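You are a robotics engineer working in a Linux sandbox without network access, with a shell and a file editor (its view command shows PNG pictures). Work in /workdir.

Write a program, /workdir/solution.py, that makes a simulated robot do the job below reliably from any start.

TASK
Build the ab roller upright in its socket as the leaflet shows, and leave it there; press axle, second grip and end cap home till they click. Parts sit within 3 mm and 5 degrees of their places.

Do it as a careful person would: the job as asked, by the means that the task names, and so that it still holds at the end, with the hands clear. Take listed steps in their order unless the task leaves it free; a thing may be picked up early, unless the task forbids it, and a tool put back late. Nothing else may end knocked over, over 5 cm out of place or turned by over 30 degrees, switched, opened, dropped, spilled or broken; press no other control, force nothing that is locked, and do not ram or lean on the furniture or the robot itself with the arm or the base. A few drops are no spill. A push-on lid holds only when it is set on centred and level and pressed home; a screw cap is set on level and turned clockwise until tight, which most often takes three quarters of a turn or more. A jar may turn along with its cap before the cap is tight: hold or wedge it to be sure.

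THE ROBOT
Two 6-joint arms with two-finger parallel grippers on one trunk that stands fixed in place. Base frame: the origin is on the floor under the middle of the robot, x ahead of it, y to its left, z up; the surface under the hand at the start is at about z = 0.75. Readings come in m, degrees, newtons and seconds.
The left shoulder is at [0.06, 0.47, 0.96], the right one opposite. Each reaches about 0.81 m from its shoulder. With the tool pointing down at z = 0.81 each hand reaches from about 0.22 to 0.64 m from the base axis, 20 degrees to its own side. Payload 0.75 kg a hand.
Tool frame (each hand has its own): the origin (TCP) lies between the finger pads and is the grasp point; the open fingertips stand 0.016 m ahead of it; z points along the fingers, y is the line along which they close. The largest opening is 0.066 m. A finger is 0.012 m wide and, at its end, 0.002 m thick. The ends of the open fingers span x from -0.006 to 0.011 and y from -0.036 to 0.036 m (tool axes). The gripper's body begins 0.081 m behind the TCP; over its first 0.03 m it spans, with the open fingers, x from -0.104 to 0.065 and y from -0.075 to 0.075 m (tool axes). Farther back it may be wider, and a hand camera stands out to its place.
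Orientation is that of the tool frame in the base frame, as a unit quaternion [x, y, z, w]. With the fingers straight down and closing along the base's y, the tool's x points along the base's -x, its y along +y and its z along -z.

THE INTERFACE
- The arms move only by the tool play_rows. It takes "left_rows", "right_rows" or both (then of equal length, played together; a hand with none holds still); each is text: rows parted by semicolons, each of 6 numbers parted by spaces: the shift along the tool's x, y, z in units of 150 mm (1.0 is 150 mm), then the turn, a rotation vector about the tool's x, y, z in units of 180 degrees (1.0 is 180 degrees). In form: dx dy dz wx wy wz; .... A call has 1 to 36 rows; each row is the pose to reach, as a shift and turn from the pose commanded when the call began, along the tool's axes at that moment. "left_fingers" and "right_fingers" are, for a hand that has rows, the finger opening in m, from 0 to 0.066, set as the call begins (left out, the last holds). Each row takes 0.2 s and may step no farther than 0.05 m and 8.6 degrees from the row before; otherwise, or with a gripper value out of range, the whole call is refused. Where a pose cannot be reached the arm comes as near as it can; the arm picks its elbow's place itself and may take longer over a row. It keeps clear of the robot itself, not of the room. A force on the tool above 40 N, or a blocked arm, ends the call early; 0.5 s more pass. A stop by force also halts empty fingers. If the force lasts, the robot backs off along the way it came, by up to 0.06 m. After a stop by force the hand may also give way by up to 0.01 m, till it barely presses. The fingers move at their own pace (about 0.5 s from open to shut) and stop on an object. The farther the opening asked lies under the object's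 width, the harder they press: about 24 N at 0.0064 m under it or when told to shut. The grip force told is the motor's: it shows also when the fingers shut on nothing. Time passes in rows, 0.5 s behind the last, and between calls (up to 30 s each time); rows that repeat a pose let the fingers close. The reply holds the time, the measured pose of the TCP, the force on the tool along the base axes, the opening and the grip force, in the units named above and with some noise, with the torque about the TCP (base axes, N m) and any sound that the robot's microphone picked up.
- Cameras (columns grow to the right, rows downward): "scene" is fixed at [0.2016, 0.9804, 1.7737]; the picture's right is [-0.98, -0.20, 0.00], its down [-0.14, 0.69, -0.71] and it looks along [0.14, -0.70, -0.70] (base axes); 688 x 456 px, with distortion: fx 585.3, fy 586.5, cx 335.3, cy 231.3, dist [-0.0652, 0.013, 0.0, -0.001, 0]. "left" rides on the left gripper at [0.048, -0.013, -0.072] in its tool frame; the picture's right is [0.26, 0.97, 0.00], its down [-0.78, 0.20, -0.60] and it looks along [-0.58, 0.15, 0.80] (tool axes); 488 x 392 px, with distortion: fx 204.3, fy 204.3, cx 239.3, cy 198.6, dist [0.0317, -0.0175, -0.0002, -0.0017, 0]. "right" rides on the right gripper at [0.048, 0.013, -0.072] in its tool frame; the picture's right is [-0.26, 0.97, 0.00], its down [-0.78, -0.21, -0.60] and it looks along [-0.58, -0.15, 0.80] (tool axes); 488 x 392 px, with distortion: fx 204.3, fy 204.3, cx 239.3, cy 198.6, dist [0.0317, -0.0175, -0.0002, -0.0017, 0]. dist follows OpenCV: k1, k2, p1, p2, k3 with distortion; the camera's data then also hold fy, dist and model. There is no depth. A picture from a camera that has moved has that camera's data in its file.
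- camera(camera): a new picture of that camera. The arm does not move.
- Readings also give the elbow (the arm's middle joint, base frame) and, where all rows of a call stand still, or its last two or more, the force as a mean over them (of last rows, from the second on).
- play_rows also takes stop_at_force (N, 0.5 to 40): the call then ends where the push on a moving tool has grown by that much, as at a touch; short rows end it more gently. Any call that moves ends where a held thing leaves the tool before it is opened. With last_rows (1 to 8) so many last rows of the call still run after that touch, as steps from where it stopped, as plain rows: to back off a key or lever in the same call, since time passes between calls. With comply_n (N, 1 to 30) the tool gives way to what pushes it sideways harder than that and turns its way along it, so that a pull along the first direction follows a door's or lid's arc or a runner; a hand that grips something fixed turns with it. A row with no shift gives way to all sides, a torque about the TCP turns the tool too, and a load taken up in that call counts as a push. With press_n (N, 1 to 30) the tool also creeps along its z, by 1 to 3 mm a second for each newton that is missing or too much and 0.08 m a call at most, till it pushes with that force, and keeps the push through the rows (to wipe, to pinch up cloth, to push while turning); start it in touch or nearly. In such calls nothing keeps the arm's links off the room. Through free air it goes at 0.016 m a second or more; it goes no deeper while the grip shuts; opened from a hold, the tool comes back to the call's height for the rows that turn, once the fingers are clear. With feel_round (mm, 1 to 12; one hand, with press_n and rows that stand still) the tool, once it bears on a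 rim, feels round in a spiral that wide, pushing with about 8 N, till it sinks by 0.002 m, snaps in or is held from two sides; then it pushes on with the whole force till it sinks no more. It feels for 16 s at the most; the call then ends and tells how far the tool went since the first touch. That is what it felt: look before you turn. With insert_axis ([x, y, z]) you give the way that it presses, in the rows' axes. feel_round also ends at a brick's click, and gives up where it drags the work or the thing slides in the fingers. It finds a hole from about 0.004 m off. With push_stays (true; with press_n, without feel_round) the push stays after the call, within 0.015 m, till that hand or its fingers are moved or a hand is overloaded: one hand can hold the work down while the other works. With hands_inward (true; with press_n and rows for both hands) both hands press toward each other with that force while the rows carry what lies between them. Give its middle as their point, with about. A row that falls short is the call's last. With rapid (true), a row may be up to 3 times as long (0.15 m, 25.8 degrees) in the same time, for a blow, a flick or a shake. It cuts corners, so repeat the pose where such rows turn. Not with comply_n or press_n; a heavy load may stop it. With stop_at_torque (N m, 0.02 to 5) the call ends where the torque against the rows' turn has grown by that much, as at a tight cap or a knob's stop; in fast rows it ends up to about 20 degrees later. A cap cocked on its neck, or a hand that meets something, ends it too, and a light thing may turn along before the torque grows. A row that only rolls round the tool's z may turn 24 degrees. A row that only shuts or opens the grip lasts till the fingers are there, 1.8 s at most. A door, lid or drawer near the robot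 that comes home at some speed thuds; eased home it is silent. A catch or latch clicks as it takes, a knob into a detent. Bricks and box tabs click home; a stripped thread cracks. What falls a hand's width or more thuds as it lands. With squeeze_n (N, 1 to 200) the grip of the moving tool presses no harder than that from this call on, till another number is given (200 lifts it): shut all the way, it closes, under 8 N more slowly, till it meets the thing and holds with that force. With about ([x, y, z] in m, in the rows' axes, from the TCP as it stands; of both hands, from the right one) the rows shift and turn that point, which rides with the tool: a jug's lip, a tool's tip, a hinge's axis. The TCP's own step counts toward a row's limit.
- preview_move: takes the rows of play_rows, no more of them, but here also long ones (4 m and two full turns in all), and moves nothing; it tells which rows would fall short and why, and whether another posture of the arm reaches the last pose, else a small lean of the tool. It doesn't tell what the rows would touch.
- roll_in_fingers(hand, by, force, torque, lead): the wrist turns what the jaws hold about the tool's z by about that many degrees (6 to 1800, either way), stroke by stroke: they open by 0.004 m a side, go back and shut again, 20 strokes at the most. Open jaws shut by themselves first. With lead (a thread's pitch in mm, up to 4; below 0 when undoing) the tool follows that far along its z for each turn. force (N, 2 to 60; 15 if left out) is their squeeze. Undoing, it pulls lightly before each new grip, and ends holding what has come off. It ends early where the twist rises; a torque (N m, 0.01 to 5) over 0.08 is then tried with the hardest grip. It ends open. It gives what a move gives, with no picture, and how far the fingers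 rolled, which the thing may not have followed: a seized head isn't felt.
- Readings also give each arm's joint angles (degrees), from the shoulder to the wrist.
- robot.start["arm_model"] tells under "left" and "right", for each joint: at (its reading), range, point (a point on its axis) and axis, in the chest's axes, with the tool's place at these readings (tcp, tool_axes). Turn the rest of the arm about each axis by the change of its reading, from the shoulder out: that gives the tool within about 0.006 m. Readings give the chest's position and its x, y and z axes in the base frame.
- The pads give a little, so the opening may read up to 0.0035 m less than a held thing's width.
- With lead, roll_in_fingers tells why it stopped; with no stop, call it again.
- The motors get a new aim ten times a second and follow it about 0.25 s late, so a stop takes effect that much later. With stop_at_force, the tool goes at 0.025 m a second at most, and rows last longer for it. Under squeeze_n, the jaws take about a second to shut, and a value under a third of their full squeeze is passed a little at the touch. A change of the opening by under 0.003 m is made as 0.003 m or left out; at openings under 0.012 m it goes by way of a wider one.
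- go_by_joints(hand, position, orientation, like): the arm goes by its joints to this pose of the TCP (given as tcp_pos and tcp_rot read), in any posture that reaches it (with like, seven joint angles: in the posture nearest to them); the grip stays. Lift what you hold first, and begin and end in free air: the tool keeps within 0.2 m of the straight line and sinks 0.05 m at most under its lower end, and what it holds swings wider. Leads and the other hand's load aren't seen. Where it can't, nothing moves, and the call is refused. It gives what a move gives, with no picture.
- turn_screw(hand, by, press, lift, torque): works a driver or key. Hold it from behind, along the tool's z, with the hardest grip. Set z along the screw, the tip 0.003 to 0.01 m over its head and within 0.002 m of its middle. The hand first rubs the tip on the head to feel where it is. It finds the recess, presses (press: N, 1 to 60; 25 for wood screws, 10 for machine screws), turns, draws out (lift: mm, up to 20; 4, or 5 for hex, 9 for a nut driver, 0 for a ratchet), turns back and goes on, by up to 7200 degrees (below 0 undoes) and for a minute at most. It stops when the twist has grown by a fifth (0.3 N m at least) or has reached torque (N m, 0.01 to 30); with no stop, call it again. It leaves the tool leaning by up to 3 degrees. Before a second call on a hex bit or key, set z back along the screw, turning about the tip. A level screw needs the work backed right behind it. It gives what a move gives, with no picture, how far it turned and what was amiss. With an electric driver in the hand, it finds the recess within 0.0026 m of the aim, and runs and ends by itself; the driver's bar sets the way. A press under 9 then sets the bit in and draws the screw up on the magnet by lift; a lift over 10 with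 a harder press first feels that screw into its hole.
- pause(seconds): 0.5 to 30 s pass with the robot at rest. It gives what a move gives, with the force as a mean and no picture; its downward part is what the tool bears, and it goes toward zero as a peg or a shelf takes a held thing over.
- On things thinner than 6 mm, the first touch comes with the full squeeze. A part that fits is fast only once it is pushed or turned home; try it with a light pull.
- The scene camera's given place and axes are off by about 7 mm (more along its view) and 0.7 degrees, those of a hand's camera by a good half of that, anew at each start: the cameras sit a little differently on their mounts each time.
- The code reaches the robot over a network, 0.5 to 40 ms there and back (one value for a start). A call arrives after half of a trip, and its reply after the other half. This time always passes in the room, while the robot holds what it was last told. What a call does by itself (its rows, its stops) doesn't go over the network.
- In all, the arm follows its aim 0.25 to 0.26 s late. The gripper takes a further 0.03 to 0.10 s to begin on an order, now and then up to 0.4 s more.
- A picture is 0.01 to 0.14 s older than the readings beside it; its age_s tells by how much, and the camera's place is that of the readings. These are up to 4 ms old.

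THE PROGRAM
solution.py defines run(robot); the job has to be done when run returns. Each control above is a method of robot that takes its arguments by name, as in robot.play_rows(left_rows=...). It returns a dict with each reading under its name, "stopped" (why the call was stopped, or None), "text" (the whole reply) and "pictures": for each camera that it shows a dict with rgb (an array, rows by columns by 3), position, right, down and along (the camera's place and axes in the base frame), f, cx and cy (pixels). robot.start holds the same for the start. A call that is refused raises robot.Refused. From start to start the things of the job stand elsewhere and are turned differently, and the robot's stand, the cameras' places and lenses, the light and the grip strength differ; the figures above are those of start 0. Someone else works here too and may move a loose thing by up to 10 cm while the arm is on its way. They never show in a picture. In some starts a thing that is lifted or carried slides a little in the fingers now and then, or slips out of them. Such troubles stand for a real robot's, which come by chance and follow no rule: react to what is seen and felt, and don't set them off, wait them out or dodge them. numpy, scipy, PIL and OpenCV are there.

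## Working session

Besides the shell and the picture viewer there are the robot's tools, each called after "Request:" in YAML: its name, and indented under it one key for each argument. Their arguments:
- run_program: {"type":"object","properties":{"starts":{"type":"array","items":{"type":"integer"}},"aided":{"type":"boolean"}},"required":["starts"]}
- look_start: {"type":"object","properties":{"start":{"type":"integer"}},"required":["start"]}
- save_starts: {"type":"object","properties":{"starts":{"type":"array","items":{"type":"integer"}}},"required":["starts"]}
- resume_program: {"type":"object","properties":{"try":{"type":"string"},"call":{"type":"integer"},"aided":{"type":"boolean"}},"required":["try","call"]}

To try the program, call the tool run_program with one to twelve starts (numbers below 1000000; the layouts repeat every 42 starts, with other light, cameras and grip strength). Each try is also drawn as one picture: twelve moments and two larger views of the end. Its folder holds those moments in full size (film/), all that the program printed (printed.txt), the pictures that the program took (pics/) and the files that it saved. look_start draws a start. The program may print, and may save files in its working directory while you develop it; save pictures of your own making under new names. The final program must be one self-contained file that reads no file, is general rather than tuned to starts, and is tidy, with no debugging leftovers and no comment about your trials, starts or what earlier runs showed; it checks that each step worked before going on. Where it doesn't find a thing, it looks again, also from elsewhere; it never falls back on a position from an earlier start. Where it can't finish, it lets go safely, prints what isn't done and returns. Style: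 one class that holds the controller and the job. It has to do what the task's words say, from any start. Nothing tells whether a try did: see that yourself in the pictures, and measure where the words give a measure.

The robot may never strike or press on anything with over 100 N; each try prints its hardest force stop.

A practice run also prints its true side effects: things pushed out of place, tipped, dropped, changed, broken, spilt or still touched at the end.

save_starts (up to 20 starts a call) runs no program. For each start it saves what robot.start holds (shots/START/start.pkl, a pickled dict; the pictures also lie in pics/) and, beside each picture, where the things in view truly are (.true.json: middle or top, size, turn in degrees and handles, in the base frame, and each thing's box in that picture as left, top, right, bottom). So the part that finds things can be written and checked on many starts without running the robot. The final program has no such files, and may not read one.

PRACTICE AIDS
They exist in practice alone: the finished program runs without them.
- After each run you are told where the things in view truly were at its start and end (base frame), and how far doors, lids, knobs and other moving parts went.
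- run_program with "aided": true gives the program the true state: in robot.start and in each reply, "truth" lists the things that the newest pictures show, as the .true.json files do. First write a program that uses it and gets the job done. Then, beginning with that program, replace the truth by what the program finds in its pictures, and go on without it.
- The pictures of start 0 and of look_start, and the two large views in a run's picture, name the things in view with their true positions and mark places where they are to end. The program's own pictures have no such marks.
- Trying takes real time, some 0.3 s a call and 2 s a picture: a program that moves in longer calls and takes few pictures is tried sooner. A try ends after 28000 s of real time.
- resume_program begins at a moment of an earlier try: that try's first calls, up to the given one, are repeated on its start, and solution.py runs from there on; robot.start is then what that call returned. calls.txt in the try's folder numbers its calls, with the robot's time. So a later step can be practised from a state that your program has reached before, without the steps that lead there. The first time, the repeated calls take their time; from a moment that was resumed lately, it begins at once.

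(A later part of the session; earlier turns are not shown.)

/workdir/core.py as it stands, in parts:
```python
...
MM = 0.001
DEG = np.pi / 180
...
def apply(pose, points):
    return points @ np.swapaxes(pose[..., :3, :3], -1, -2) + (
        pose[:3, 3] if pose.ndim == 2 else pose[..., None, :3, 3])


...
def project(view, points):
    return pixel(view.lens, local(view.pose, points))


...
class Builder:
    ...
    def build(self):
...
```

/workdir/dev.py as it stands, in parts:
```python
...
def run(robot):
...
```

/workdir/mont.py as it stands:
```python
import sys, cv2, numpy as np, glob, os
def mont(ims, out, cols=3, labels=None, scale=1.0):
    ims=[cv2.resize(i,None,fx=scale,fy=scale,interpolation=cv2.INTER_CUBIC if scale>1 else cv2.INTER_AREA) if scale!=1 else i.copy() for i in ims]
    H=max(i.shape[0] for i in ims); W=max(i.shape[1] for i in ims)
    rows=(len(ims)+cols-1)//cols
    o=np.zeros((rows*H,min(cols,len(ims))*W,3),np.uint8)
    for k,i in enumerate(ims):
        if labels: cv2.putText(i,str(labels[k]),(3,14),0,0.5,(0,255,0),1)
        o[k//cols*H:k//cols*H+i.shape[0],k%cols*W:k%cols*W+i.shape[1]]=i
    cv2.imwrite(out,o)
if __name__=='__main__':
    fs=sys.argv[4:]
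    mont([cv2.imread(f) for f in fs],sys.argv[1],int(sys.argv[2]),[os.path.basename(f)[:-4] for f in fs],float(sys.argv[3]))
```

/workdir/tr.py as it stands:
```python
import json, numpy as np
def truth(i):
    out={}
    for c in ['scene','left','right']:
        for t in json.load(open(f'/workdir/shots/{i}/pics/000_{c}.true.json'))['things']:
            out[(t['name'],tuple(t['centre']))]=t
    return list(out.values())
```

```bash
cd /workdir && cat dev.py t2.py mk.sh dry.py lg.py replay.py; cat runs/018_start16/dev.txt | cut -c1-200 | tail -150
```

```text
# ======== dev hooks
import pickle, time, traceback
cv2.setNumThreads(1)
np.set_printoptions(precision=2, suppress=True, linewidth=200)
class Logged:
    def __init__(s, r):
        s.r = r; s.start = r.start; s.Refused = r.Refused; s.log = [('start', {}, s.slim(r.start), None)]; s.b = None
    def slim(s, rep):
        rep = dict(rep); rep['pictures'] = {k: {a: b for a, b in p.items() if a != 'rgb'} for k, p in (rep.get('pictures') or {}).items()}
        return rep
    def __getattr__(s, name):
        def f(**kw):
            if len(s.log) > 3000: raise SystemError('too many calls')
            try: rep = getattr(s.r, name)(**kw)
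            except s.r.Refused as e:
                s.log.append((name, kw, {'refused': str(e)}, None)); print('REFUSED', name, e); raise
            s.log.append((name, kw, s.slim(rep), None))
            return rep
        return f
LIMIT = 1200
def run(robot):
    import sys, os, threading, faulthandler
    r = Logged(robot); keep = sys.stdout; sys.stdout = open('dev.txt', 'w', buffering=1)
    def bark():
        print('WATCHDOG'); faulthandler.dump_traceback(sys.stdout); pickle.dump(list(r.log), open('log.pkl', 'wb')); os._exit(3)
    dog = threading.Timer(LIMIT, bark); dog.daemon = True; dog.start(); t0 = time.time()
    try: dev_main(r)
    except Exception: print(traceback.format_exc())
    finally:
        dog.cancel(); print('real %.0f cpu %.0f' % (time.time() - t0, time.process_time()))
        pickle.dump(r.log, open('log.pkl', 'wb')); sys.stdout.close(); sys.stdout = keep

def overlay(view, parts, scene, crop=None, scale=1.0):
    im = (np.clip(view.image * (0.6 + 0.4 * view.mask[..., None]), 0, 1) ** 0.7 * 255).astype(np.uint8)[..., ::-1].copy()
    im = cv2.resize(im, None, fx=scale, fy=scale, interpolation=cv2.INTER_CUBIC)
    for p in parts:
        pts, n, m = outline(view, p, scene)
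        at = project(view, pts); c = contrast(view, at, n, m)
        for (x, y), k in zip((at + .5) * scale - .5, c):
            if 0 <= x < im.shape[1] - 1 and 0 <= y < im.shape[0] - 1: im[int(round(y)), int(round(x))] = (0, 255, 0) if k > .5 else (255, 0, 255)
    return im
def sheet(ims, name, cols=3):
    H = max(i.shape[0] for i in ims); W = max(i.shape[1] for i in ims)
    o = np.zeros(((len(ims) + cols - 1) // cols * H, min(cols, len(ims)) * W, 3), np.uint8)
    for k, i in enumerate(ims): o[k // cols * H:k // cols * H + i.shape[0], k % cols * W:k % cols * W + i.shape[1]] = i
    cv2.imwrite(name, o)
def desc(p): return '%s %s ax %s' % (p.kind, (middle(p) * 1000).round(1), (np.arcsin(np.clip(p.pose[:3, 2], -1, 1)) / DEG).round(1))
def fmt(a):
    if hasattr(a, 'kind'): return desc(a)
    if hasattr(a, 'shoulder'): return a.name
    if isinstance(a, tuple) and len(a) == 2 and np.shape(a[0]) == (4, 4): return str(motion_between(*a) * np.repeat([1000, 57.3], 3))
    if isinstance(a, float): return '%.4g' % a
    return str(a)
class Dev(Builder):
    out = ''; n = 0; verbose = False
    def note(s, tag, *a):
        if tag == 'survey':
            s.views = a[0]
            for p in s.parts: print(desc(p), '%.2f' % agreement(a[0], p, s.parts)[0], round(heading(p.pose[:3, 0]) / DEG))
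            for arm in s.arms: print(arm.name, joint_offsets(arm) / DEG, arm.moved[6:], arm.camera_offset * 1000)
        elif tag == 'guess' and not s.verbose: pass
        elif tag == 'show':
            s.n += 1
            sheet([overlay(v, a[1], s.parts, scale=1.5) for v in a[0]], s.out + 'o%03d.jpg' % s.n, 2); print('  [o%03d]' % s.n, end=' ')
        else: print('#%d' % (len(s.robot.log) - 1), tag, *map(fmt, a))
LIMIT = 1800
def dev_main(r):
    b = r.b = Dev(r)
    b.build()
    print('LEFT', b.steps)
#!/bin/bash
# ./mk.sh            -> final solution.py (self.note lines stripped); ./mk.sh dev.py [more] -> with dev hooks
cd /workdir
{ cat src/a_geom.py; echo; echo; cat src/b_vision.py; echo; echo; cat src/c_motion.py src/d_look.py src/e_*.py src/f_*.py 2>/dev/null; } | python -c "
import sys,re
s=re.sub(r'\n{4,}','\n\n\n',sys.stdin.read()).rstrip()+'\n'
open('core.py','w').write(s)
s=s.replace('    def note(self, *_):\n        pass\n\n','')
open('final.py','w').write(re.sub(r'(?m)^ *self\.note\(.*\n','',s))"
if [ $# -gt 0 ]; then cat core.py "$@" > solution.py; else cp final.py solution.py; fi
python -c "import ast;ast.parse(open('/workdir/solution.py').read());ast.parse(open('/workdir/final.py').read())" && wc -l final.py
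"""python dry.py starts... : geometric dry run with perfect perception"""
import sys,os,pickle,time,traceback
from replay import load,Refused
from tr import truth
g=load(); globals().update({k:v for k,v in g.items() if not k.startswith('__')})
KIND={'hand guard':'guard','roller wheel':'wheel','wheel spacer':'spacer','roller axle':'axle','bare roller grip':'grip','grip end cap':'cap'}
def true_part(t):
    k=KIND[t['name']]; p=new_part(k,np.eye(4)); R=Rotation.from_euler('ZX',[t['yaw'],t['tilt']],degrees=True).as_matrix()
    p.pose=pose_of(t['centre'],R)@turn(X,np.pi*(k=='axle'))@turn(Z,np.pi/4*(k=='wheel'))@shift(-Z*p.length/2); return p
class Fake:
    Refused=Refused
    def __init__(s,i): s.start=pickle.load(open(f'/workdir/shots/{i}/start.pkl','rb')); s.r=dict(s.start,pictures={}); s.C={}; s.log=[]; s.t=0; s.i=i
    def put(s,h):
        a=Record(side=SIDES[h],shoulder=SHOULDER*[1,SIDES[h],1]); s.log.append(0)
        s.r=dict(s.r,**{h+'_tcp_pos':s.C[h][:3,3].tolist(),h+'_joint angles':np.insert(inverse(a,s.C[h])*joint_signs(a)/DEG,2,0).tolist()}); return s.r
    def go_by_joints(s,hand,position,orientation,like): s.C[hand]=pose_of(position,Rotation.from_quat(orientation).as_matrix()); return s.put(hand)
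    def play_rows(s,**kw):
        h='left' if 'left_rows' in kw else 'right'; rows=kw[h+'_rows'].split(';'); x=np.array(rows[-1].split(),float); s.t+=.55+.2*len(rows)
        A=np.array([[0]*6]+[r.split() for r in rows],float); R=Rotation.from_rotvec(A[:,3:]*np.pi)
        assert np.linalg.norm(np.diff(A[:,:3],axis=0),axis=1).max()*.15<.0495 and (R[:-1].inv()*R[1:]).magnitude().max()<8.5*DEG
        if h+'_fingers' in kw: s.r=dict(s.r,**{h+'_opening':kw[h+'_fingers'] or s.w})
        s.C[h]=s.C[h]@pose_of(x[:3]*.15,Rotation.from_rotvec(x[3:]*np.pi).as_matrix()); return s.put(h)
    def pause(s,seconds): s.t+=seconds; return s.r
g['sag_and_play']=lambda a,q:(np.zeros(6),np.zeros(6))
class Dry(Dev):
    quiet=True
    def note(s,tag,*a):
        if tag=='pick': s.story.append('%s:%s%.0f/%.1f'%(a[0].kind[:2],a[1].name[0].upper(),a[3],a[2]))
        if tag=='detour': s.story.append('>(%.0f)'%a[1] if a[3] else '>none')
        if tag=='watch': s.story.append('w%.0f'%(a[1]*100))
        if tag=='trouble': s.story.append('!'+str(a[0]))
        if not s.quiet and tag not in('show','press','hover','lower','shut'): Dev.note(s,tag,*a)
    def survey(s):
        T=truth(s.robot.i); N={t['name']:t for t in T}
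        s.board=shift([*N['capped roller grip']['centre'][:2],BOARD_Z])@turn(Z,(N['ab roller board']['yaw']+90)*DEG)
        s.socket=new_part('socket',shift(s.board[:3,3])); s.stack=stack_before(0,s.socket.pose)
        s.parts=[s.socket,s.stack]+[true_part(t) for t in T if t['name'] in KIND]
        for k in set(KIND.values()):
            if len(s.loose(k))<[a for a,_ in STEPS].count(k): raise SystemError('truth lacks '+k)
        l=N.get('ab roller leaflet'); foot=shift([*l['centre'][:2],TABLE_Z])@turn(Z,(l['yaw']+90)*DEG)@shift(-X*.0965) if l else s.board@shift([.21+max(0,local(s.board,middle(s.loose('grip')[0]))[0]-.14),0,-.012])
        s.boxes=[PLATFORM,(foot@turn(Y,-LEAFLET_SLOPE)@shift(LEAFLET_HALF*[1,0,-1]),LEAFLET_HALF)]+[(s.board@shift(a),np.array(h)) for a,h in FIXTURES]
        for a in s.arms:
            v=new_view(a,s.robot.start['pictures'][a.name],s.other(a)); a.lens,a.window=v.lens,v.mask
    def shoot(s,arm): return Record()
    def take_stock(s,v): pass
    def refit(s,part,*a,**k): s.robot.w=width(part); return 1
    def measure(s,arm): return s.stack.pose
    def seat_gap(s,part,seat): part.pose=s.stack.pose@shift(Z*seat); s.robot.w=0; return 0
    def press(s,arm,*a): s.clicks+=(not arm.load) or not os.environ.get('TOP')
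if __name__=='__main__':
    A=list(map(int,sys.argv[1:])); Dry.quiet=len(A)>1
    for i in A:
        r=Fake(i); b=Dry(r); b.story=[]; t=time.time()
        try: b.build(); e='ok' if not b.steps else 'LEFT'
        except Exception as x:
            e='FAIL '+repr(x)
            if len(A)==1: traceback.print_exc()
        print(i,e,'%ds cpu%d'%(r.t,time.time()-t),' '.join(b.story),flush=True)
import sys,pickle
L=pickle.load(open(sys.argv[1]+'/log.pkl','rb'))
base=set(L[0][2])|{'taken','truth'}
for i,e in enumerate(L):
    r=e[2]
    ex=[l for l in r.get('text','').split('\n') if not l.startswith(('t:','left','right','chest','taken')) and l.strip()]
    if (ex or r.get('stopped')) and i and e[0]!='camera': print(i,e[0],r.get('t'),r.get('stopped'),ex)
if len(sys.argv)>2:
    last=None
    for i,e in enumerate(L):
        t=[(t['centre'],t['yaw'],t['tilt']) for t in e[2].get('truth',[]) if sys.argv[2] in t['name']]
        if t!=last and t: print(i,e[0],t); last=t
"""python -i replay.py RUN [t1.py] : replays a run's log with the current code. Tolerant: motion replies are taken in order up to the next picture."""
import sys, pickle, glob, cv2, os
class Refused(Exception): pass
class End(BaseException): pass
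class Replay:
    Refused = Refused
    def __init__(s, run):
        s.run = run; s.L = pickle.load(open(f'{run}/log.pkl', 'rb')); s.i = 0
        s.files = [f for f in sorted(glob.glob(f'{run}/pics/*.png'), key=lambda f: int(os.path.basename(f).split('_')[0])) if not os.path.basename(f).startswith('000')]; s.k = 0
        s.start = s.last = s.L[0][2]
    @property
    def log(s): return s.L[:s.i + 1]
    def camera(s, camera):
        s.i += 1
        while s.i < len(s.L) and s.L[s.i][0] != 'camera':
            s.last = s.L[s.i][2]; s.i += 1
            if 'text' in s.last: s.b.read(s.last)
        if s.i >= len(s.L) or s.L[s.i][1]['camera'] != camera: raise End('diverged at %d' % s.i)
        rep = dict(s.L[s.i][2]); rep['pictures'] = {camera: dict(rep['pictures'][camera], rgb=cv2.imread(s.files[s.k])[..., ::-1])}; s.k += 1
        return rep
    def move(s, **kw):
        if s.i + 1 >= len(s.L): raise End('end')
        if s.L[s.i + 1][0] != 'camera':
            s.i += 1
            if 'refused' in s.L[s.i][2]: raise Refused(s.L[s.i][2]['refused'])
            s.last = s.L[s.i][2]
        return s.last
    play_rows = go_by_joints = pause = move
def load(*files):
    g = {'__name__': 'sol'}
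    src = ''.join(open('/workdir/' + f).read() for f in ('core.py', 'dev.py') + files); open('/tmp/sol.py', 'w').write(src)
    exec(compile(src, '/tmp/sol.py', 'exec'), g); g['Dev'].out = '/workdir/v/'
    return g
if __name__ == '__main__':
    g = load(*sys.argv[2:]); r = Replay(os.path.abspath(sys.argv[1])); os.chdir('/workdir/v'); g['Dev'].verbose = bool(os.environ.get('V'))
    try: g['dev_main'](r)
    except End as e: print(e)
socket [342.4 -61.6 778.9] ax [ 0. -0. 90.] 0.98 0
stack [342.7 -61.5 811.8] ax [ 0.2  0.2 89.8] 0.93 0
wheel [387.8 215.7 776.1] ax [ 0.3 -0.1 89.7] 1.00 1
wheel [ 343.7 -404.4  776.1] ax [ 0.6 -0.  89.4] 0.90 -39
spacer [275.7  11.6 770.6] ax [ 0.1  0.1 89.9] 0.95 0
cap [ 318.4 -258.5  769.1] ax [ 0.1 -0.1 89.9] 0.98 0
guard [ 326.  -140.4  767.9] ax [-0.1  0.1 89.9] 0.89 0
guard [393.5  59.  767.7] ax [ 0.2 -0.5 89.5] 0.88 0
grip [423.9 -16.6 778. ] ax [82.  -8.  -0.4] 0.98 171
axle [231.7 -56.3 780.1] ax [ -0.2 -89.7   0.2] 0.60 -90
left [ 0.53  0.05  0.05 -2.59  0.39 -1.84] [-0.55  0.03 -1.13  0.39  0.55 -0.03] [-2.21  0.73  1.96]
right [-1.7  -0.14  0.68  3.38  1.14 -2.47] [-0.49 -0.38 -1.45 -0.88 -0.64 -0.02] [-1.23 -3.94 -1.73]
#75 pick axle [231.7 -56.3 780.1] ax [ -0.2 -89.7   0.2] right 2.376 70 [ 52.89  29.74 110.46  42.25  43.19 -65.62]
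  [o001] #78 hover axle [232.2 -55.1 779.8] ax [ -0.1 -89.8   0.2] 0.7784 [ 0.59  1.18 -0.4   0.06  0.    0.11]
  [o002] #80 hover axle [232.2 -53.  779.4] ax [ -0.  -89.9   0.1] 0.7174 [ 0.61  3.28 -0.79  0.13  0.    0.17]
#91 shut 0.0135 [-1.94 -0.42 -1.2  -0.24  0.18  0.22]
#95 over 0.26 [ 79.04  34.82  72.06 -69.86  95.05 -66.9 ]
#95 watch [-0.58 -0.76 -0.3 ] 0.1923 1 0.9338
  [o003] #99 measure [ -2.87   0.48 125.52   0.23   0.56  -6.11] slid [-0.3  -0.77 -1.61  0.1  -0.4   0.29] [0.12 0.32] [0.35 0.25 0.43 0.59]
  [o004] #102 measure [ -2.7    2.68 107.47   0.03   0.02  -5.93] slid [ 0.81 -0.66 -2.62  0.08  0.13  0.23] [0.06 0.41] [0.91 0.66 0.56 0.59]
  [o005] #105 measure [ -0.83   0.44 108.1   -0.19  -0.37  -6.15] slid [1.28 0.02 0.11 0.03 0.14 0.09] [0.15 0.45] [0.91 0.63 0.64 0.6 ]
  [o006] #108 measure [ -1.8   -0.64 106.72  -0.34   0.1   -6.28] slid [ 0.   -0.05  0.21 -0.02  0.14 -0.04] [0.13 0.5 ] [0.88 0.62 0.71 0.6 ]
  [o007] #114 measure [ 0.66  0.5  91.28 -0.33  0.08 -5.92] slid [-0.78 -0.38  0.06  0.03 -0.05  0.09] [0.12 0.5 ] [0.87 0.64 0.73 0.62]
#115 lower 0.0745 [ 0.45  0.31 -0.35 -0.17 -0.01 -0.01] [-1.   1.6  2.2]
#116 lower 0.057 [ 0.26 -0.47  0.93  0.03 -0.19 -0.15] [0.3 2.  2.8]
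#117 press 3 [ 0.5  -0.18  2.82 -0.15 -0.14  0.03] [-0.59 -0.3   4.02] 0
#118 press 6 [ 0.94  0.39  2.7  -0.4   0.03  0.38] [-0.66 -1.19  7.47] 0
#119 press 9 [ 0.95  0.49  2.6  -0.39  0.04  0.4 ] [-0.77 -2.72 10.07] 0
#120 press 12 [ 0.95  1.43  2.38 -0.09  0.24  0.45] [-1.09 -5.44 13.17] 0
#121 press 15 [0.99 2.21 1.67 0.41 0.11 0.48] [-0.48 -0.41 15.02] 0
#122 press 18 [1.5  2.88 0.47 0.54 0.29 0.65] [ 0.38  1.84 18.37] 0
#123 press 21 [ 1.58  1.96 -2.65  0.53  0.43  0.85] [ 0.82  2.56 19.32] 1
  [o008] #129 seated [ 0.63 -0.23  0.81  0.18 -0.13  0.  ] 0.7534 [0.13 0.66]
#134 pick guard [ 326.  -140.4  767.9] ax [-0.1  0.1 89.9] right 0.7517 35 [  34.97   32.44  109.35   50.55   47.53 -123.31]
  [o009] #138 hover guard [ 326.5 -139.9  768.1] ax [ 0.1  0.  89.9] 0.9403 [ 0.52  0.46  0.18  0.11  0.11 -0.  ]
  [o010] #140 hover guard [ 326.9 -139.4  768.1] ax [ 0.2 -0.2 89.8] 0.884 [ 0.9   0.91  0.22  0.27  0.24 -0.  ]
#145 shut 0.0528 [ 1.08 -0.1  -0.46 -0.01 -0.15 -0.14]
#149 over 0.3433 [ 64.73   8.09  87.69 -25.69  54.89  43.2 ]
#149 watch [ 0.12 -0.91 -0.39] 0.2011 1 -0.8488
  [o011] #152 measure [ -0.45   4.2  270.68  -0.55  -0.19 -89.91] slid [-1.08  0.3  -0.19 -0.41 -0.31  0.29] [ 0.22 -0.03] [0.83 0.89 0.71 0.86]
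  [o012] #155 measure [  1.44   0.71 250.9   -0.05  -0.5  -90.13] slid [ 0.06 -0.31  0.16  0.14 -0.18 -0.1 ] [0.27 0.01] [0.85 0.78 0.69 0.85]
  [o013] #167 measure [  2.36  -0.37 235.3   -0.58  -0.35 -90.08] slid [ 0.06  0.16  0.03  0.02  0.01 -0.02] [ 0.43 -0.04] [0.92 0.72 0.75 0.88]
#168 lower 0.2045 [ 0.82 -0.08  1.45 -0.32 -0.17 -0.16] [0.5 0.6 4.2]
#169 lower 0.175 [-0.44 -0.35 -0.21  0.17  0.01  0.31] [-0.8 -1.9  0.7]
#171 lower 0.1455 [-0.1   0.75  0.62  0.07  0.22  0.05] [0.8 1.1 2.1]
#173 lower 0.116 [ 0.22  0.25  0.43  0.08 -0.12  0.06] [0.2 2.1 3.2]
  [o014] #178 seated [ 0.51  0.49  0.06  0.   -0.01  0.  ] 0.7772 [0.21 0.06]
#181 detour grip [423.9 -16.6 778. ] ax [82.  -8.  -0.4] 6.098 4.884 ('left', np.float64(1.5), np.float64(0.9), array([-0.11,  0.22,  0.02]))
#181 pick grip [423.9 -16.6 778. ] ax [82.  -8.  -0.4] left 1.462 100 [-52.7   55.74  54.34  -0.28  56.09 -45.48]
  [o015] #185 hover grip [424.2 -16.6 778.1] ax [82.1 -7.9 -0.4] 0.9602 [ 0.32  0.    0.19 -0.   -0.04  0.1 ]
  [o016] #187 hover grip [424.1 -16.9 778.3] ax [82.1 -7.9 -0.3] 0.9462 [ 0.21 -0.28  0.41 -0.02 -0.13  0.13]
#193 shut 0.0324 [-1.82  1.74 -0.42  0.31  0.29 -0.07]
#202 detour spacer [275.7  11.6 770.6] ax [ 0.1  0.1 89.9] inf 4.61 ('left', np.float64(0.3), np.float64(1.0), array([0.  , 0.18, 0.  ]))
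#202 pick spacer [275.7  11.6 770.6] ax [ 0.1  0.1 89.9] left 0.2542 30 [-53.37  40.83  88.62 -39.38  50.3  102.31]
  [o017] #206 hover spacer [276.6  11.7 771.7] ax [ 0.1  0.1 89.8] 0.9504 [ 0.87  0.09  1.09 -0.02  0.03  0.  ]
  [o018] #208 hover spacer [276.6  12.1 771.6] ax [ 0.1  0.1 89.8] 0.9484 [ 0.86  0.5   1.03 -0.06  0.04  0.  ]
#212 shut 0.0304 [-0.22  0.36 -0.73 -0.02  0.11 -0.17]
#221 pick wheel [387.8 215.7 776.1] ax [ 0.3 -0.1 89.7] left 0.4566 35 [-22.41  36.68  97.15 -36.06  65.54 132.06]
  [o019] #225 hover wheel [388.5 216.1 776.1] ax [ 0.3 -0.1 89.7] 0.9839 [ 0.77  0.37  0.05  0.01 -0.02 -0.54]
  [o020] #227 hover wheel [388.3 215.9 776.1] ax [ 0.2 -0.1 89.8] 0.9264 [ 0.48  0.24  0.02 -0.   -0.05  1.25]
#238 shut 0.0358 [-1.22 -0.11 -0.46  0.13  0.25 -0.17]
#241 over 0.1516 [-62.24  26.3   59.07   1.89  59.38   3.4 ]
#241 watch [ 0.73  0.58 -0.36] 0.2286 1 0.916
  [o021] #245 measure [  1.49  -0.08 268.08   0.47  -0.98  71.94] slid [ 0.6   0.19 -1.04 -0.2   0.25  0.14] [ 0.4  -0.16] [0.81 0.94 0.75 0.8 ]
  [o022] #248 measure [  0.62  -1.17 246.71   0.55   0.07  72.1 ] slid [-0.17 -0.14 -0.    0.02 -0.04 -0.02] [ 0.31 -0.29] [0.84 0.79 0.68 0.78]
  [o023] #259 measure [  1.32   0.58 232.92   0.91  -0.31  72.15] slid [ 0.19  0.15  0.08 -0.02  0.03  0.01] [ 0.33 -0.08] [0.84 0.84 0.68 0.78]
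#262 lower 0.204 [ 0.02  0.03 -0.3   0.08  0.11 -0.01] [-3.3  6.1 -3.9]
#265 lower 0.174 [-0.65 -0.08 -4.27  0.28  0.01 -0.49] [  5.5 -11.   -2.4]
#268 lower 0.144 [ 0.16  1.21 -4.59  0.36  0.07  0.08] [ 2.8 -4.4 -4.3]
#269 lower 0.114 [ 0.22 -0.23 -1.8   0.44 -0.01  0.14] [ 0.3 -1.   1.6]
  [o024] #274 seated [ -0.25   0.79  -0.14  -0.18   0.12 -18.28] 0.9036 [ 0.38 -0.26]
#278 pick spacer [344.4 117.9 770.9] ax [-0.1  0.  89.9] left 0.4362 30 [-38.09  34.42 101.6  -41.85  47.85 112.06]
  [o025] #282 hover spacer [346.  119.5 770.9] ax [-0.1  0.  89.9] 0.9438 [ 1.56  1.68  0.06 -0.03  0.   -0.  ]
  [o026] #284 hover spacer [346.  119.9 771.1] ax [-0.1  0.  89.9] 0.9267 [ 1.59  2.07  0.24 -0.05  0.03 -0.  ]
#288 shut 0.0307 [-0.22 -0.67 -0.1  -0.08  0.05  0.08]
#291 over 0.1609 [-61.73  30.29  52.1    0.69  67.4    4.8 ]
#291 watch [ 0.58  0.74 -0.35] 0.2133 0.9688 0.8435
  [o027] #294 measure [   2.51    0.6   269.84   -1.76    0.39 -143.97] slid [ 1.03  0.02  0.48  0.16  0.51 -0.09] [ 0.48 -0.02] [0.94 0.7  0.91 0.9 ]
  [o028] #297 measure [   3.41    0.26  248.77   -0.7     0.16 -143.98] slid [-0.45 -0.02 -0.31 -0.25 -0.15  0.14] [0.46 0.03] [0.94 0.57 0.89 0.89]
  [o029] #301 measure [   1.5     0.45  232.73   -0.88   -1.96 -143.83] slid [-0.32  0.28  0.59  0.09 -1.51 -0.05] [0.44 0.17] [0.95 0.81 0.85 0.91]
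#303 lower 0.2033 [ 0.1  -0.49  0.12 -0.15 -0.11 -0.12] [ 1.1 -1.3  2.7]
#304 lower 0.1727 [ 0.29 -0.17  0.58 -0.15 -0.16  0.04] [-0.1 -1.   1.8]
#305 lower 0.142 [ 0.09 -0.3   0.24 -0.14  0.12 -0.31] [ 0.2 -0.6  2.4]
  [o030] #310 seated [ 0.16 -0.31 -0.1  -0.01  0.    0.  ] 0.8385 [0.48 0.07]
#313 pick wheel [ 343.7 -404.4  776.1] ax [ 0.6 -0.  89.4] right 0.4732 35 [ 33.82  22.82 125.6  -37.28  56.22 145.27]
  [o031] #316 hover wheel [ 343.3 -402.9  775.9] ax [ 0.6 -0.  89.4] 0.9835 [-0.5   1.41 -0.25  0.03 -0.01  1.4 ]
  [o032] #318 hover wheel [ 343.6 -402.8  776. ] ax [ 0.6  0.1 89.4] 0.9822 [-0.14  1.63 -0.12 -0.07 -0.02  0.48]
#324 shut 0.0358 [ 0.51  0.08 -0.38  0.05 -0.02 -0.21]
#327 over 0.1356 [56.26  4.84 90.12 -1.61 49.2  -0.2 ]
#327 watch [ 0.71 -0.6  -0.37] 0.2196 1 -0.9264
  [o033] #331 measure [  1.87   0.11 267.16   0.58   0.59 101.67] slid [-0.25 -0.16 -0.49  0.05  0.19 -0.03] [0.46 0.09] [0.86 0.75 0.9  0.87]
  [o034] #334 measure [  2.14   0.36 251.12   1.14   0.28 102.03] slid [ 0.01  0.2  -0.07 -0.1  -0.    0.07] [0.48 0.08] [0.86 0.78 0.93 0.88]
  [o035] #342 measure [  1.26   0.27 235.81   1.01   0.47 101.88] slid [ 0.48  0.21  0.02 -0.01  0.1   0.01] [0.42 0.06] [0.86 0.83 0.93 0.89]
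#343 lower 0.2087 [-0.18 -0.1  -0.74 -0.04  0.04  0.23] [ 0.7 -0.3  2.3]
#344 lower 0.1833 [ 0.18 -0.11 -0.63 -0.14  0.04  0.07] [0.8 0.8 1.9]
#345 lower 0.158 [ 0.31 -0.08  0.24 -0.18 -0.11 -0.31] [1.3 1.9 2.2]
  [o036] #350 seated [ 0.3  -0.43  0.11 -0.3   0.37 10.9 ] 0.8954 [ 0.38 -0.06]
#354 pick guard [393.5  59.  767.7] ax [ 0.2 -0.5 89.5] left 0.4578 35 [-41.34  38.39  96.6  -53.21  32.25  91.58]
  [o037] #357 hover guard [393.8  59.2 768. ] ax [ 0.2 -0.3 89.6] 0.8057 [ 0.24  0.2   0.3  -0.16  0.03  0.  ]
  [o038] #359 hover guard [393.8  59.  767.7] ax [ 0.2 -0.1 89.7] 0.8577 [ 0.28  0.07 -0.02 -0.37  0.04  0.  ]
#364 shut 0.0522 [-0.07  0.24 -0.3   0.1   0.06  0.01]
#367 over 0.0686 [-62.96  25.67  62.28   4.18  56.69  -1.1 ]
#367 watch [ 0.35  0.87 -0.35] 0.2035 1 0.7374
  [o039] #370 measure [  1.44  -0.17 269.58  -0.71  -0.45  30.05] slid [-1.08  0.32  0.13  0.07 -0.96 -0.05] [0.52 0.08] [0.7  0.51 0.83 0.86]
  [o040] #373 measure [  0.93  -0.11 249.84   0.07   0.29  30.06] slid [ 0.38 -0.11 -0.03 -0.08 -0.11  0.05] [0.47 0.14] [0.83 0.54 0.79 0.86]
  [o041] #382 measure [  2.51   0.75 233.83   0.05  -0.22  30.02] slid [ 0.1  -0.01  0.12  0.05  0.04 -0.03] [0.54 0.11] [0.95 0.79 0.72 0.86]
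#383 lower 0.21 [ 0.55  0.1   0.61 -0.05 -0.18  0.08] [0.1 0.1 3.3]
#384 lower 0.186 [-0.57 -0.67  0.78  0.07  0.06 -0.25] [ 0.1 -0.3  3.4]
  [o042] #389 seated [-0.69  0.25 -0.24 -0.01 -0.08  0.  ] 0.6895 [0.52 0.05]
#392 pick grip [267.3 118.5 779.7] ax [ 41.5 -48.5  -0. ] left 0.929 100 [-60.3   25.11 113.47   3.88  31.7  -14.96]
  [o043] #395 hover grip [268.1 118.8 778.3] ax [ 41.6 -48.4  -0. ] 0.9699 [ 0.75  0.26 -1.38  0.03  0.02  0.04]
  [o044] #397 hover grip [268.1 118.8 778.4] ax [ 41.6 -48.4  -0.1] 0.9716 [ 0.74  0.29 -1.34  0.04  0.03  0.08]
#401 shut 0.0333 [ 0.59 -0.3   0.23 -0.03 -0.05  0.02]
#405 over 0.3809 [-81.99  48.87  52.78 102.01  89.31 -99.9 ]
#405 watch [-0.32  0.88 -0.35] 0.2009 1 0.9096
  [o045] #409 measure [  1.29   1.81 266.65  -0.05   0.6    6.19] slid [ 0.75  0.11 -0.08 -0.05 -0.1  -0.3 ] [0.19 0.22] [0.97 0.88 0.   0.76]
  [o046] #412 measure [  1.08   2.8  245.8    0.56   0.24   6.1 ] slid [-0.33 -0.46 -0.13 -0.03  0.   -0.15] [0.17 0.24] [0.97 0.81 0.42 0.76]
  [o047] #420 measure [  0.28   1.59 233.5    0.75   0.2    5.71] slid [0.19 0.19 0.26 0.04 0.12 0.21] [0.02 0.42] [0.97 0.85 0.05 0.76]
#421 lower 0.226 [-0.4   0.28 -0.42  0.22  0.15 -0.08] [-0.8  8.7  1.5]
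#422 press 3 [-0.07  0.3  27.97  0.09  0.43 -0.05] [-0.29  4.44  0.42] 0
#423 press 6 [-0.01  0.08 24.11  0.04  0.71 -0.34] [-0.37  0.97  1.36] 0
#424 press 9 [ 0.14 -1.08 13.07  0.86  1.15 -0.29] [-0.67  2.01  1.25] 0
#425 press 12 [-0.51 -2.38  2.78  0.3   0.8  -0.81] [-0.57 -0.93  5.96] 0
#426 press 15 [-4.11 -4.76  2.84  0.36 -0.3  -1.37] [-2.05  3.29 15.82] 0
#427 press 18 [-4.21 -4.65  2.75  0.27 -0.34 -1.34] [-1.73  6.7  18.68] 0
#428 press 21 [-4.21 -4.78  2.63  0.14 -0.44 -1.11] [-1.82  4.94 22.15] 0
#429 press 24 [-3.55 -4.19  2.32  0.03 -0.26 -0.94] [-2.64  7.54 25.28] 0
#430 press 27 [-3.6  -3.99  1.61  0.06  0.02 -0.86] [-3.    3.54 27.26] 1
  [o048] #436 seated [-0.25 -0.17  1.51  0.   -0.06  0.  ] 0.9284 [0.33 0.25]
#441 pick cap [ 318.4 -258.5  769.1] ax [ 0.1 -0.1 89.9] right 0.4245 30 [ 55.38  27.25 117.19 -33.58  54.47 139.79]
  [o049] #444 hover cap [ 318.1 -257.   769.3] ax [ 0.1 -0.1 89.9] 0.9487 [-0.27  1.49  0.21 -0.03  0.01  0.  ]
  [o050] #446 hover cap [ 318.3 -256.5  769.6] ax [ 0.1 -0.  89.9] 0.954 [-0.13  2.03  0.52 -0.06  0.03  0.  ]
#450 shut 0.0338 [-0.3  -0.58  0.33 -0.07  0.13 -0.09]
#454 over 0.04317 [57.15  7.8  76.27 -4.08 64.58  4.3 ]
#454 watch [ 0.21 -0.92 -0.34] 0.1688 0.9688 -0.7107
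  [o051] #457 measure [  0.78   2.18 322.29  -0.11   1.28 113.96] slid [ 0.85 -0.08 -0.43  0.44  0.93 -0.26] [0.21 0.06] [0.42 0.79 0.97 0.91]
  [o052] #460 measure [  0.57   0.55 302.62   0.25  -1.01 113.85] slid [-0.13 -0.04  0.32 -0.03 -1.16  0.02] [ 0.08 -0.01] [0.53 0.54 0.97 0.91]
  [o053] #467 measure [  1.19   0.17 285.03  -0.22   0.43 114.15] slid [-0.33  0.12  0.5   0.21  0.53 -0.12] [0.12 0.05] [0.45 0.74 0.94 0.9 ]
#468 lower 0.284 [ 0.8  -0.05  1.16  0.06 -0.17  0.09] [2.1 3.7 3. ]
#469 press 3 [ 0.59 -0.34  2.97 -0.02 -0.12  0.09] [1.14 1.22 3.91] 0
#470 press 6 [-0.18 -1.1   3.01 -0.2   0.13  0.08] [1.21 1.98 6.33] 0
#471 press 9 [-0.73 -1.9   2.8  -0.4   0.31 -0.28] [1.81 1.75 9.33] 0
#472 press 12 [-1.98 -2.35  2.95 -0.58  0.45  0.08] [ 0.42  1.37 13.04] 0
#473 press 15 [-1.9  -2.54  2.87 -0.53  0.55  0.02] [ 1.83  2.99 16.43] 0
#474 press 18 [-1.85 -3.46  1.85 -0.99  0.49  0.07] [ 0.48 -0.06 16.95] 0
#475 press 21 [-2.09 -4.25  0.39 -1.21  0.6   0.26] [ 1.17  1.77 21.56] 1
  [o054] #481 seated [ 0.35  0.19  1.78  0.    0.   -0.  ] 0.8735 [0.1  0.04]
LEFT []
real 1057 cpu 52
```

```bash
cd /workdir && python lg.py runs/018_start16 axle | tail -22; python lg.py runs/018_start16 'bare roller' | tail -8;  python lg.py runs/018_start16 'end cap' | tail -4; ls runs/018_start16 | grep -v '^o0'; cat runs/018_start16/printed.txt | tail -40; for s in 0 8; do echo; grep -v hover runs/018_start$s/dev.txt | tail -32 | cut -c1-170; done
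```

```text
264 play_rows [([0.347, -0.058, 0.911], -27.0, 0)]
265 play_rows [([0.346, -0.059, 0.911], -27.0, 0)]
266 play_rows [([0.347, -0.058, 0.911], -27.0, 0)]
267 play_rows [([0.346, -0.058, 0.911], -27.0, 0)]
268 play_rows [([0.347, -0.057, 0.911], -27.0, 1)]
269 play_rows [([0.347, -0.058, 0.911], -27.0, 0)]
270 play_rows [([0.347, -0.059, 0.911], -27.0, 0)]
384 play_rows [([0.346, -0.059, 0.911], -27.0, 0)]
385 play_rows [([0.347, -0.059, 0.911], -27.0, 0)]
418 play_rows [([0.346, -0.058, 0.911], -27.0, 0)]
423 play_rows [([0.346, -0.059, 0.911], -27.0, 0)]
424 play_rows [([0.347, -0.059, 0.911], -27.0, 0)]
425 play_rows [([0.346, -0.06, 0.911], -27.0, 0)]
426 play_rows [([0.344, -0.061, 0.911], -28.0, 1)]
429 play_rows [([0.345, -0.061, 0.911], -28.0, 1)]
431 play_rows [([0.344, -0.062, 0.911], -28.0, 2)]
432 play_rows [([0.347, -0.059, 0.911], -29.0, 0)]
470 play_rows [([0.347, -0.06, 0.911], -29.0, 0)]
471 play_rows [([0.347, -0.06, 0.911], -29.0, 1)]
472 play_rows [([0.346, -0.061, 0.911], -29.0, 1)]
475 play_rows [([0.346, -0.062, 0.911], -29.0, 1)]
477 play_rows [([0.347, -0.06, 0.911], -29.0, 0)]
469 play_rows [([0.347, -0.06, 1.008], 95.0, 0)]
470 play_rows [([0.346, -0.061, 1.008], 95.0, 0)]
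471 play_rows [([0.346, -0.061, 1.008], 95.0, 1)]
472 play_rows [([0.345, -0.062, 1.008], 95.0, 1)]
474 play_rows [([0.345, -0.063, 1.008], 95.0, 1)]
475 play_rows [([0.345, -0.063, 1.008], 94.0, 1)]
476 play_rows [([0.345, -0.064, 1.008], 94.0, 1)]
477 play_rows [([0.347, -0.06, 1.008], 94.0, 0)]
473 play_rows [([0.345, -0.063, 1.054], -45.0, 1)]
474 play_rows [([0.345, -0.063, 1.054], -47.0, 1)]
475 play_rows [([0.345, -0.064, 1.053], -48.0, 1)]
477 play_rows [([0.347, -0.06, 1.053], -48.0, 0)]
calls.txt
dev.txt
film
film.png
log.pkl
pics
printed.txt
solution.py

  [o011] #147 measure [ -0.38  -0.87 235.31  -0.16  -0.05  17.97] slid [ 0.19 -0.23 -0.05  0.08  0.05 -0.07] [ 0.11 -0.23] [0.8  0.67 0.84 0.94]
#150 lower 0.2045 [-0.13  0.66 -3.19  0.34  0.43  0.19] [-3.   2.9 -2.4]
#151 lower 0.175 [ 0.18 -0.87  0.58 -0.16  0.07 -0.01] [ 1.1 -1.3  2.3]
#152 lower 0.1455 [ 0.14 -0.45  1.1  -0.09  0.07 -0.17] [ 0.8 -1.   3.6]
#153 lower 0.116 [ 0.6   0.32  0.18  0.16 -0.05  0.17] [ 1.6 -0.4  2.2]
  [o012] #158 seated [-0.03  0.12 -0.23 -0.03 -0.03 -0.  ] 0.7929 [ 0.22 -0.24]
#160 detour grip [579.7 -92.9 775.3] ax [ 63.8 -21.6 -14. ] inf 6.622 ('right', np.float64(2.9), np.float64(0.6), array([ 0.02, -0.15,  0.02]))
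#160 pick grip [579.7 -92.9 775.3] ax [ 63.8 -21.6 -14. ] right 2.854 100 [  31.78   64.63   38.12   15.69   63.79 -127.  ]
#170 shut 0.0327 [ 0.95  0.32 -0.78  0.37 -0.34 -0.27]
#178 detour spacer [408.7 -15.  770.4] ax [-0.5 -0.  89.5] inf 3.489 ('left', np.float64(0.6), np.float64(1.3), array([0.02, 0.2 , 0.  ]))
#178 pick spacer [408.7 -15.  770.4] ax [-0.5 -0.  89.5] left 0.6148 35 [-62.06  46.84  78.86  43.57  34.55 -74.31]
#190 shut 0.03 [-0.19  0.59 -1.04  0.31 -0.01 -0.22]
#200 pick wheel [ 436.4 -368.7  776. ] ax [ 0.2 -0.2 89.7] right 0.4637 35 [  -2.13   31.27  108.34   41.43   57.87 -131.86]
#209 shut 0.0376 [-0.39 -0.31 -0.63  0.08  0.02 -0.08]
Traceback (most recent call last):
  File "solution.py", line 1470, in run
    try: dev_main(r)
         ~~~~~~~~^^^
  File "solution.py", line 1512, in dev_main
    b.build()
    ~~~~~~~^^
  File "solution.py", line 1439, in build
    self.advance()
    ~~~~~~~~~~~~^^
  File "solution.py", line 1420, in advance
    self.pick(part, plan)
    ~~~~~~~~~^^^^^^^^^^^^
  File "solution.py", line 1231, in pick
    raise RuntimeError(f"the fingers missed the {part.kind}")
RuntimeError: the fingers missed the wheel

real 486 cpu 37

  [o012] #149 measure [ -0.53   0.85 234.81   0.24  -0.24 -60.06] slid [ 0.29 -0.09 -0.06 -0.03  0.2   0.02] [-0.01  0.27] [0.75 0.79 0.81 0.85]
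#151 lower 0.2045 [ 0.01  0.14  1.18  0.19 -0.19  0.03] [-1.7 -1.7  1.1]
#154 lower 0.175 [ 0.03 -0.01 -2.87 -0.12  0.12 -0.07] [ 4.6  5.7 -1.8]
#155 lower 0.1455 [ 0.22 -0.59  1.32 -0.09 -0.19 -0.09] [0.4 0.5 3.2]
#158 lower 0.116 [ 0.03 -0.06 -2.82 -0.06 -0.05 -0.07] [ 2.9  4.  -2.1]
  [o013] #163 seated [-0.27  0.15  0.44 -0.02 -0.01  0.  ] 0.7506 [-0.02  0.15]
#167 detour grip [ 531.  -107.4  778.3] ax [-10.6  79.4  -0.3] 5.339 5.403 ('right', np.float64(2.2), np.float64(0.5), array([ 0.05, -0.16,  0.02]))
#167 pick grip [ 531.  -107.4  778.3] ax [-10.6  79.4  -0.3] right 2.206 90 [ 41.04  58.14  48.91  -5.89  64.58 122.56]
#176 shut 0.0323 [ 1.26 -0.57 -0.54 -0.06 -0.17 -0.24]
#183 detour spacer [377.9 -18.7 770.2] ax [-0.4 -0.1 89.6] 5.619 1.451 ('left', np.float64(0.2), np.float64(0.4), array([-0.07,  0.17,  0.  ]))
#183 pick spacer [377.9 -18.7 770.2] ax [-0.4 -0.1 89.6] left 0.2262 30 [-66.99  54.75  60.53  34.03  61.89 -92.65]
#199 shut 0.0301 [ 0.4  -0.68 -0.85 -0.09 -0.05 -0.24]
#208 pick wheel [418.  331.5 775.9] ax [ 0.   0.1 89.9] left 0.5437 35 [ -36.94   21.48  128.51   70.32   32.7  -124.81]
#217 shut 0.0374 [-0.3  -0.07 -0.49 -0.02  0.2  -0.02]
Traceback (most recent call last):
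  File "solution.py", line 1470, in run
    try: dev_main(r)
         ~~~~~~~~^^^
  File "solution.py", line 1512, in dev_main
    b.build()
    ~~~~~~~^^
  File "solution.py", line 1439, in build
    self.advance()
    ~~~~~~~~~~~~^^
  File "solution.py", line 1420, in advance
    self.pick(part, plan)
    ~~~~~~~~~^^^^^^^^^^^^
  File "solution.py", line 1231, in pick
    raise RuntimeError(f"the fingers missed the {part.kind}")
RuntimeError: the fingers missed the wheel

real 515 cpu 41
```

```bash
cd /workdir && python mont.py v/m.jpg 1 1 runs/018_start16/o020.jpg runs/018_start16/o022.jpg && python lg.py runs/018_start16
```

```text
123 play_rows 325.5 None ['heard: snap']
430 play_rows 882.4 None ['heard: snap']
475 play_rows 962.0 None ['heard: snap']
```

View /workdir/v/m.jpg

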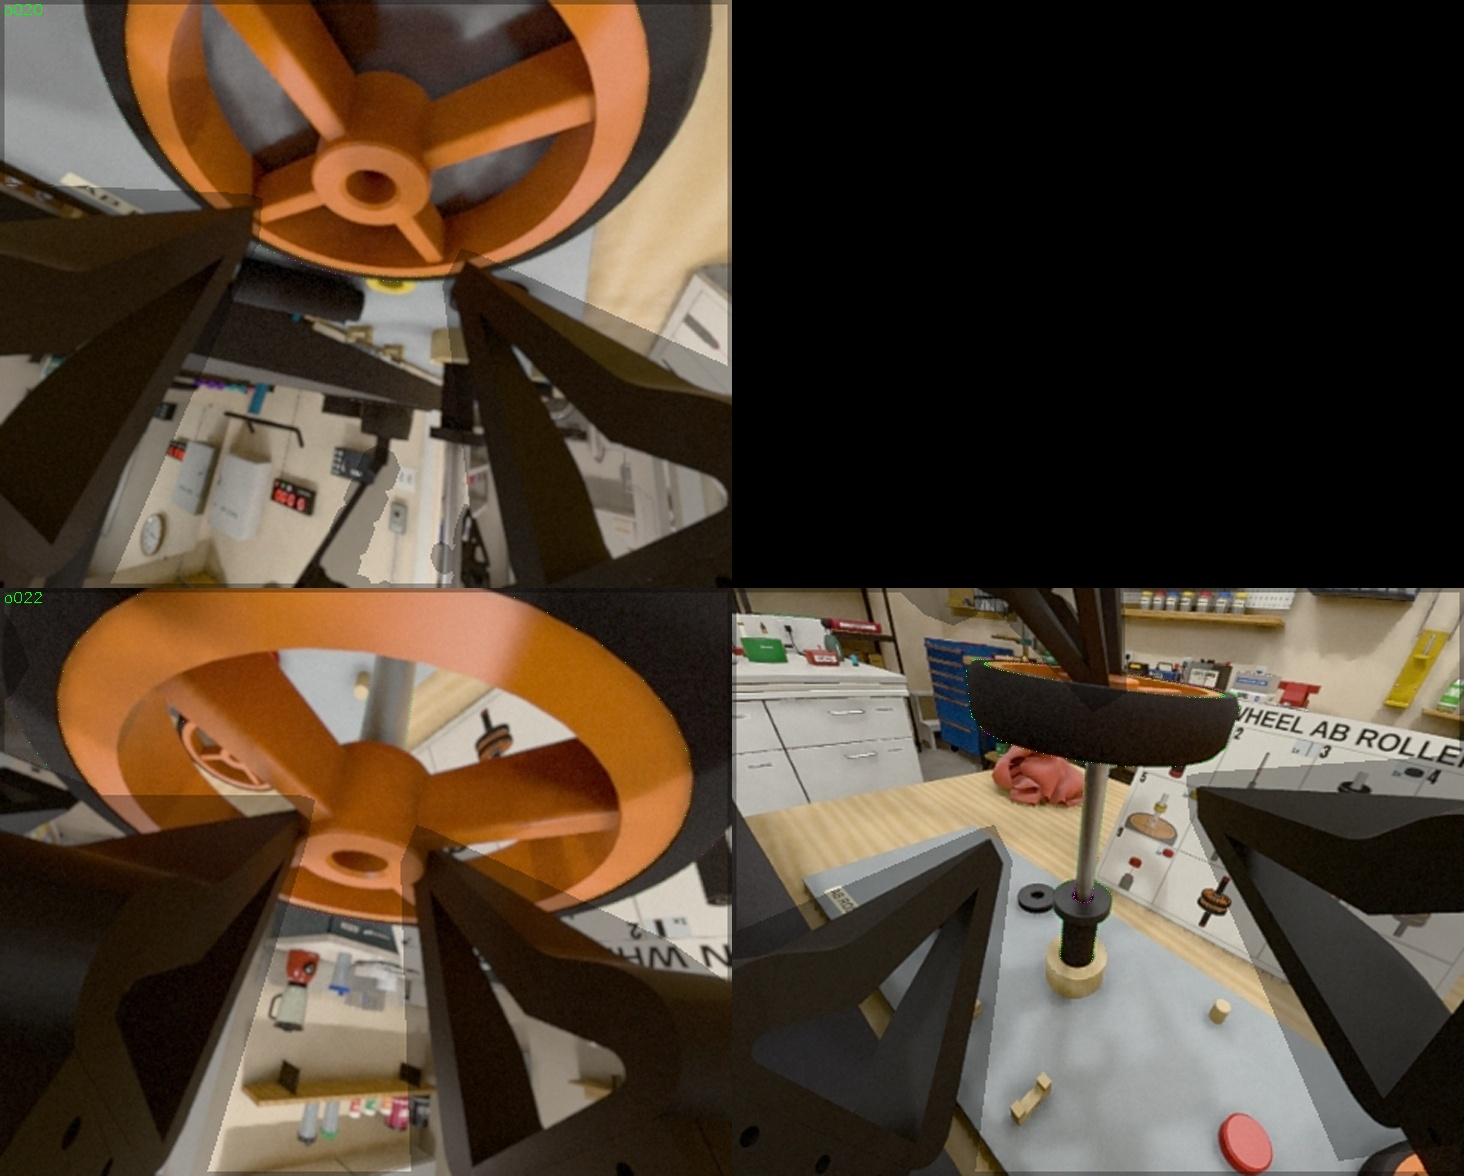

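```bash
cd /workdir && cat > /tmp/a.py <<'E'
from tr import truth
import collections
S=collections.defaultdict(collections.Counter)
for i in range(40):
    for t in truth(i): S[t['name']][tuple(sorted(t['size']))]+=1
for k,v in S.items(): print(k,dict(v) if len(v)<6 else len(v))
E
PYTHONPATH=. python /tmp/a.py | cut -c1-220 | head -30
cat > t3.py <<'E'
class D2(Dev):
    def note(s, tag, *a):
        if tag == 'show' and a[1][0].kind == 'wheel' and len(a[0]) == 1:
            v = a[0][0]; p = a[1][0]; s.n += 1
            im = cv2.resize((v.image[..., ::-1] ** .7 * 255).astype(np.uint8), None, fx=4, fy=4, interpolation=cv2.INTER_CUBIC)
            an = np.arange(0, 360, 6) * DEG
            for r, z, c in ((17, 28, (0, 255, 0)), (19, 28, (255, 0, 0)), (8.3, 28, (0, 255, 0)), (55, 27.3, (0, 255, 0))):
                for x, y in (project(v, apply(p.pose, np.c_[r * np.cos(an), r * np.sin(an), z + 0 * an] * MM)) + .5) * 4 - .5: cv2.circle(im, (int(x), int(y)), 1, c, -1)
            x, y = (project(v, apply(p.pose, Z * .02)) * 4).astype(int)
            cv2.imwrite('hub%s_%d.jpg' % (s.robot.run[-2:], s.n), im[max(0, y - 250):y + 250, max(0, x - 300):x + 300])
            if s.n == 2: raise SystemExit
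def dev_main(r):
    b = r.b = D2(r)
    b.build()
E
./mk.sh dev.py t2.py; for s in 16 8 0; do timeout 200 python replay.py runs/018_start$s t3.py; done; python mont.py v/m.jpg 3 0.9 v/hub*_2.jpg v/hub*_1.jpg
```

```text
1421 final.pyTraceback (most recent call last):
  File "/tmp/a.py", line 5, in <module>
    for t in truth(i): S[t['name']][tuple(sorted(t['size']))]+=1
                                                 ~^^^^^^^^
KeyError: 'size'
Traceback (most recent call last):
  File "/workdir/replay.py", line 36, in <module>
    try: g['dev_main'](r)
         ~~~~~~~~~~~~~^^^
  File "/tmp/sol.py", line 1522, in dev_main
    b.build()
    ~~~~~~~^^
  File "/tmp/sol.py", line 1439, in build
    self.advance()
    ~~~~~~~~~~~~^^
  File "/tmp/sol.py", line 1417, in advance
    plan = self.prepare(part, height)
  File "/tmp/sol.py", line 1396, in prepare
    self.pick(part, detour)
    ~~~~~~~~~^^^^^^^^^^^^^^
  File "/tmp/sol.py", line 1215, in pick
    self.travel(arm, inverse(arm, shift(Z * HOVER) @ plan.tool))
    ~~~~~~~~~~~^^^^^^^^^^^^^^^^^^^^^^^^^^^^^^^^^^^^^^^^^^^^^^^^^
  File "/tmp/sol.py", line 926, in travel
    for posture in self.route(arm, goal):
                   ~~~~~~~~~~^^^^^^^^^^^
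  File "/tmp/sol.py", line 922, in route
    raise RuntimeError(f"the {arm.name} arm has no free way")
RuntimeError: the left arm has no free way
Traceback (most recent call last):
  File "/workdir/replay.py", line 36, in <module>
    try: g['dev_main'](r)
         ~~~~~~~~~~~~~^^^
  File "/tmp/sol.py", line 1522, in dev_main
    b.build()
    ~~~~~~~^^
  File "/tmp/sol.py", line 1439, in build
    self.advance()
    ~~~~~~~~~~~~^^
  File "/tmp/sol.py", line 1417, in advance
    plan = self.prepare(part, height)
  File "/tmp/sol.py", line 1400, in prepare
    raise RuntimeError(f"the {part.kind} cannot be got at")
RuntimeError: the grip cannot be got at
```

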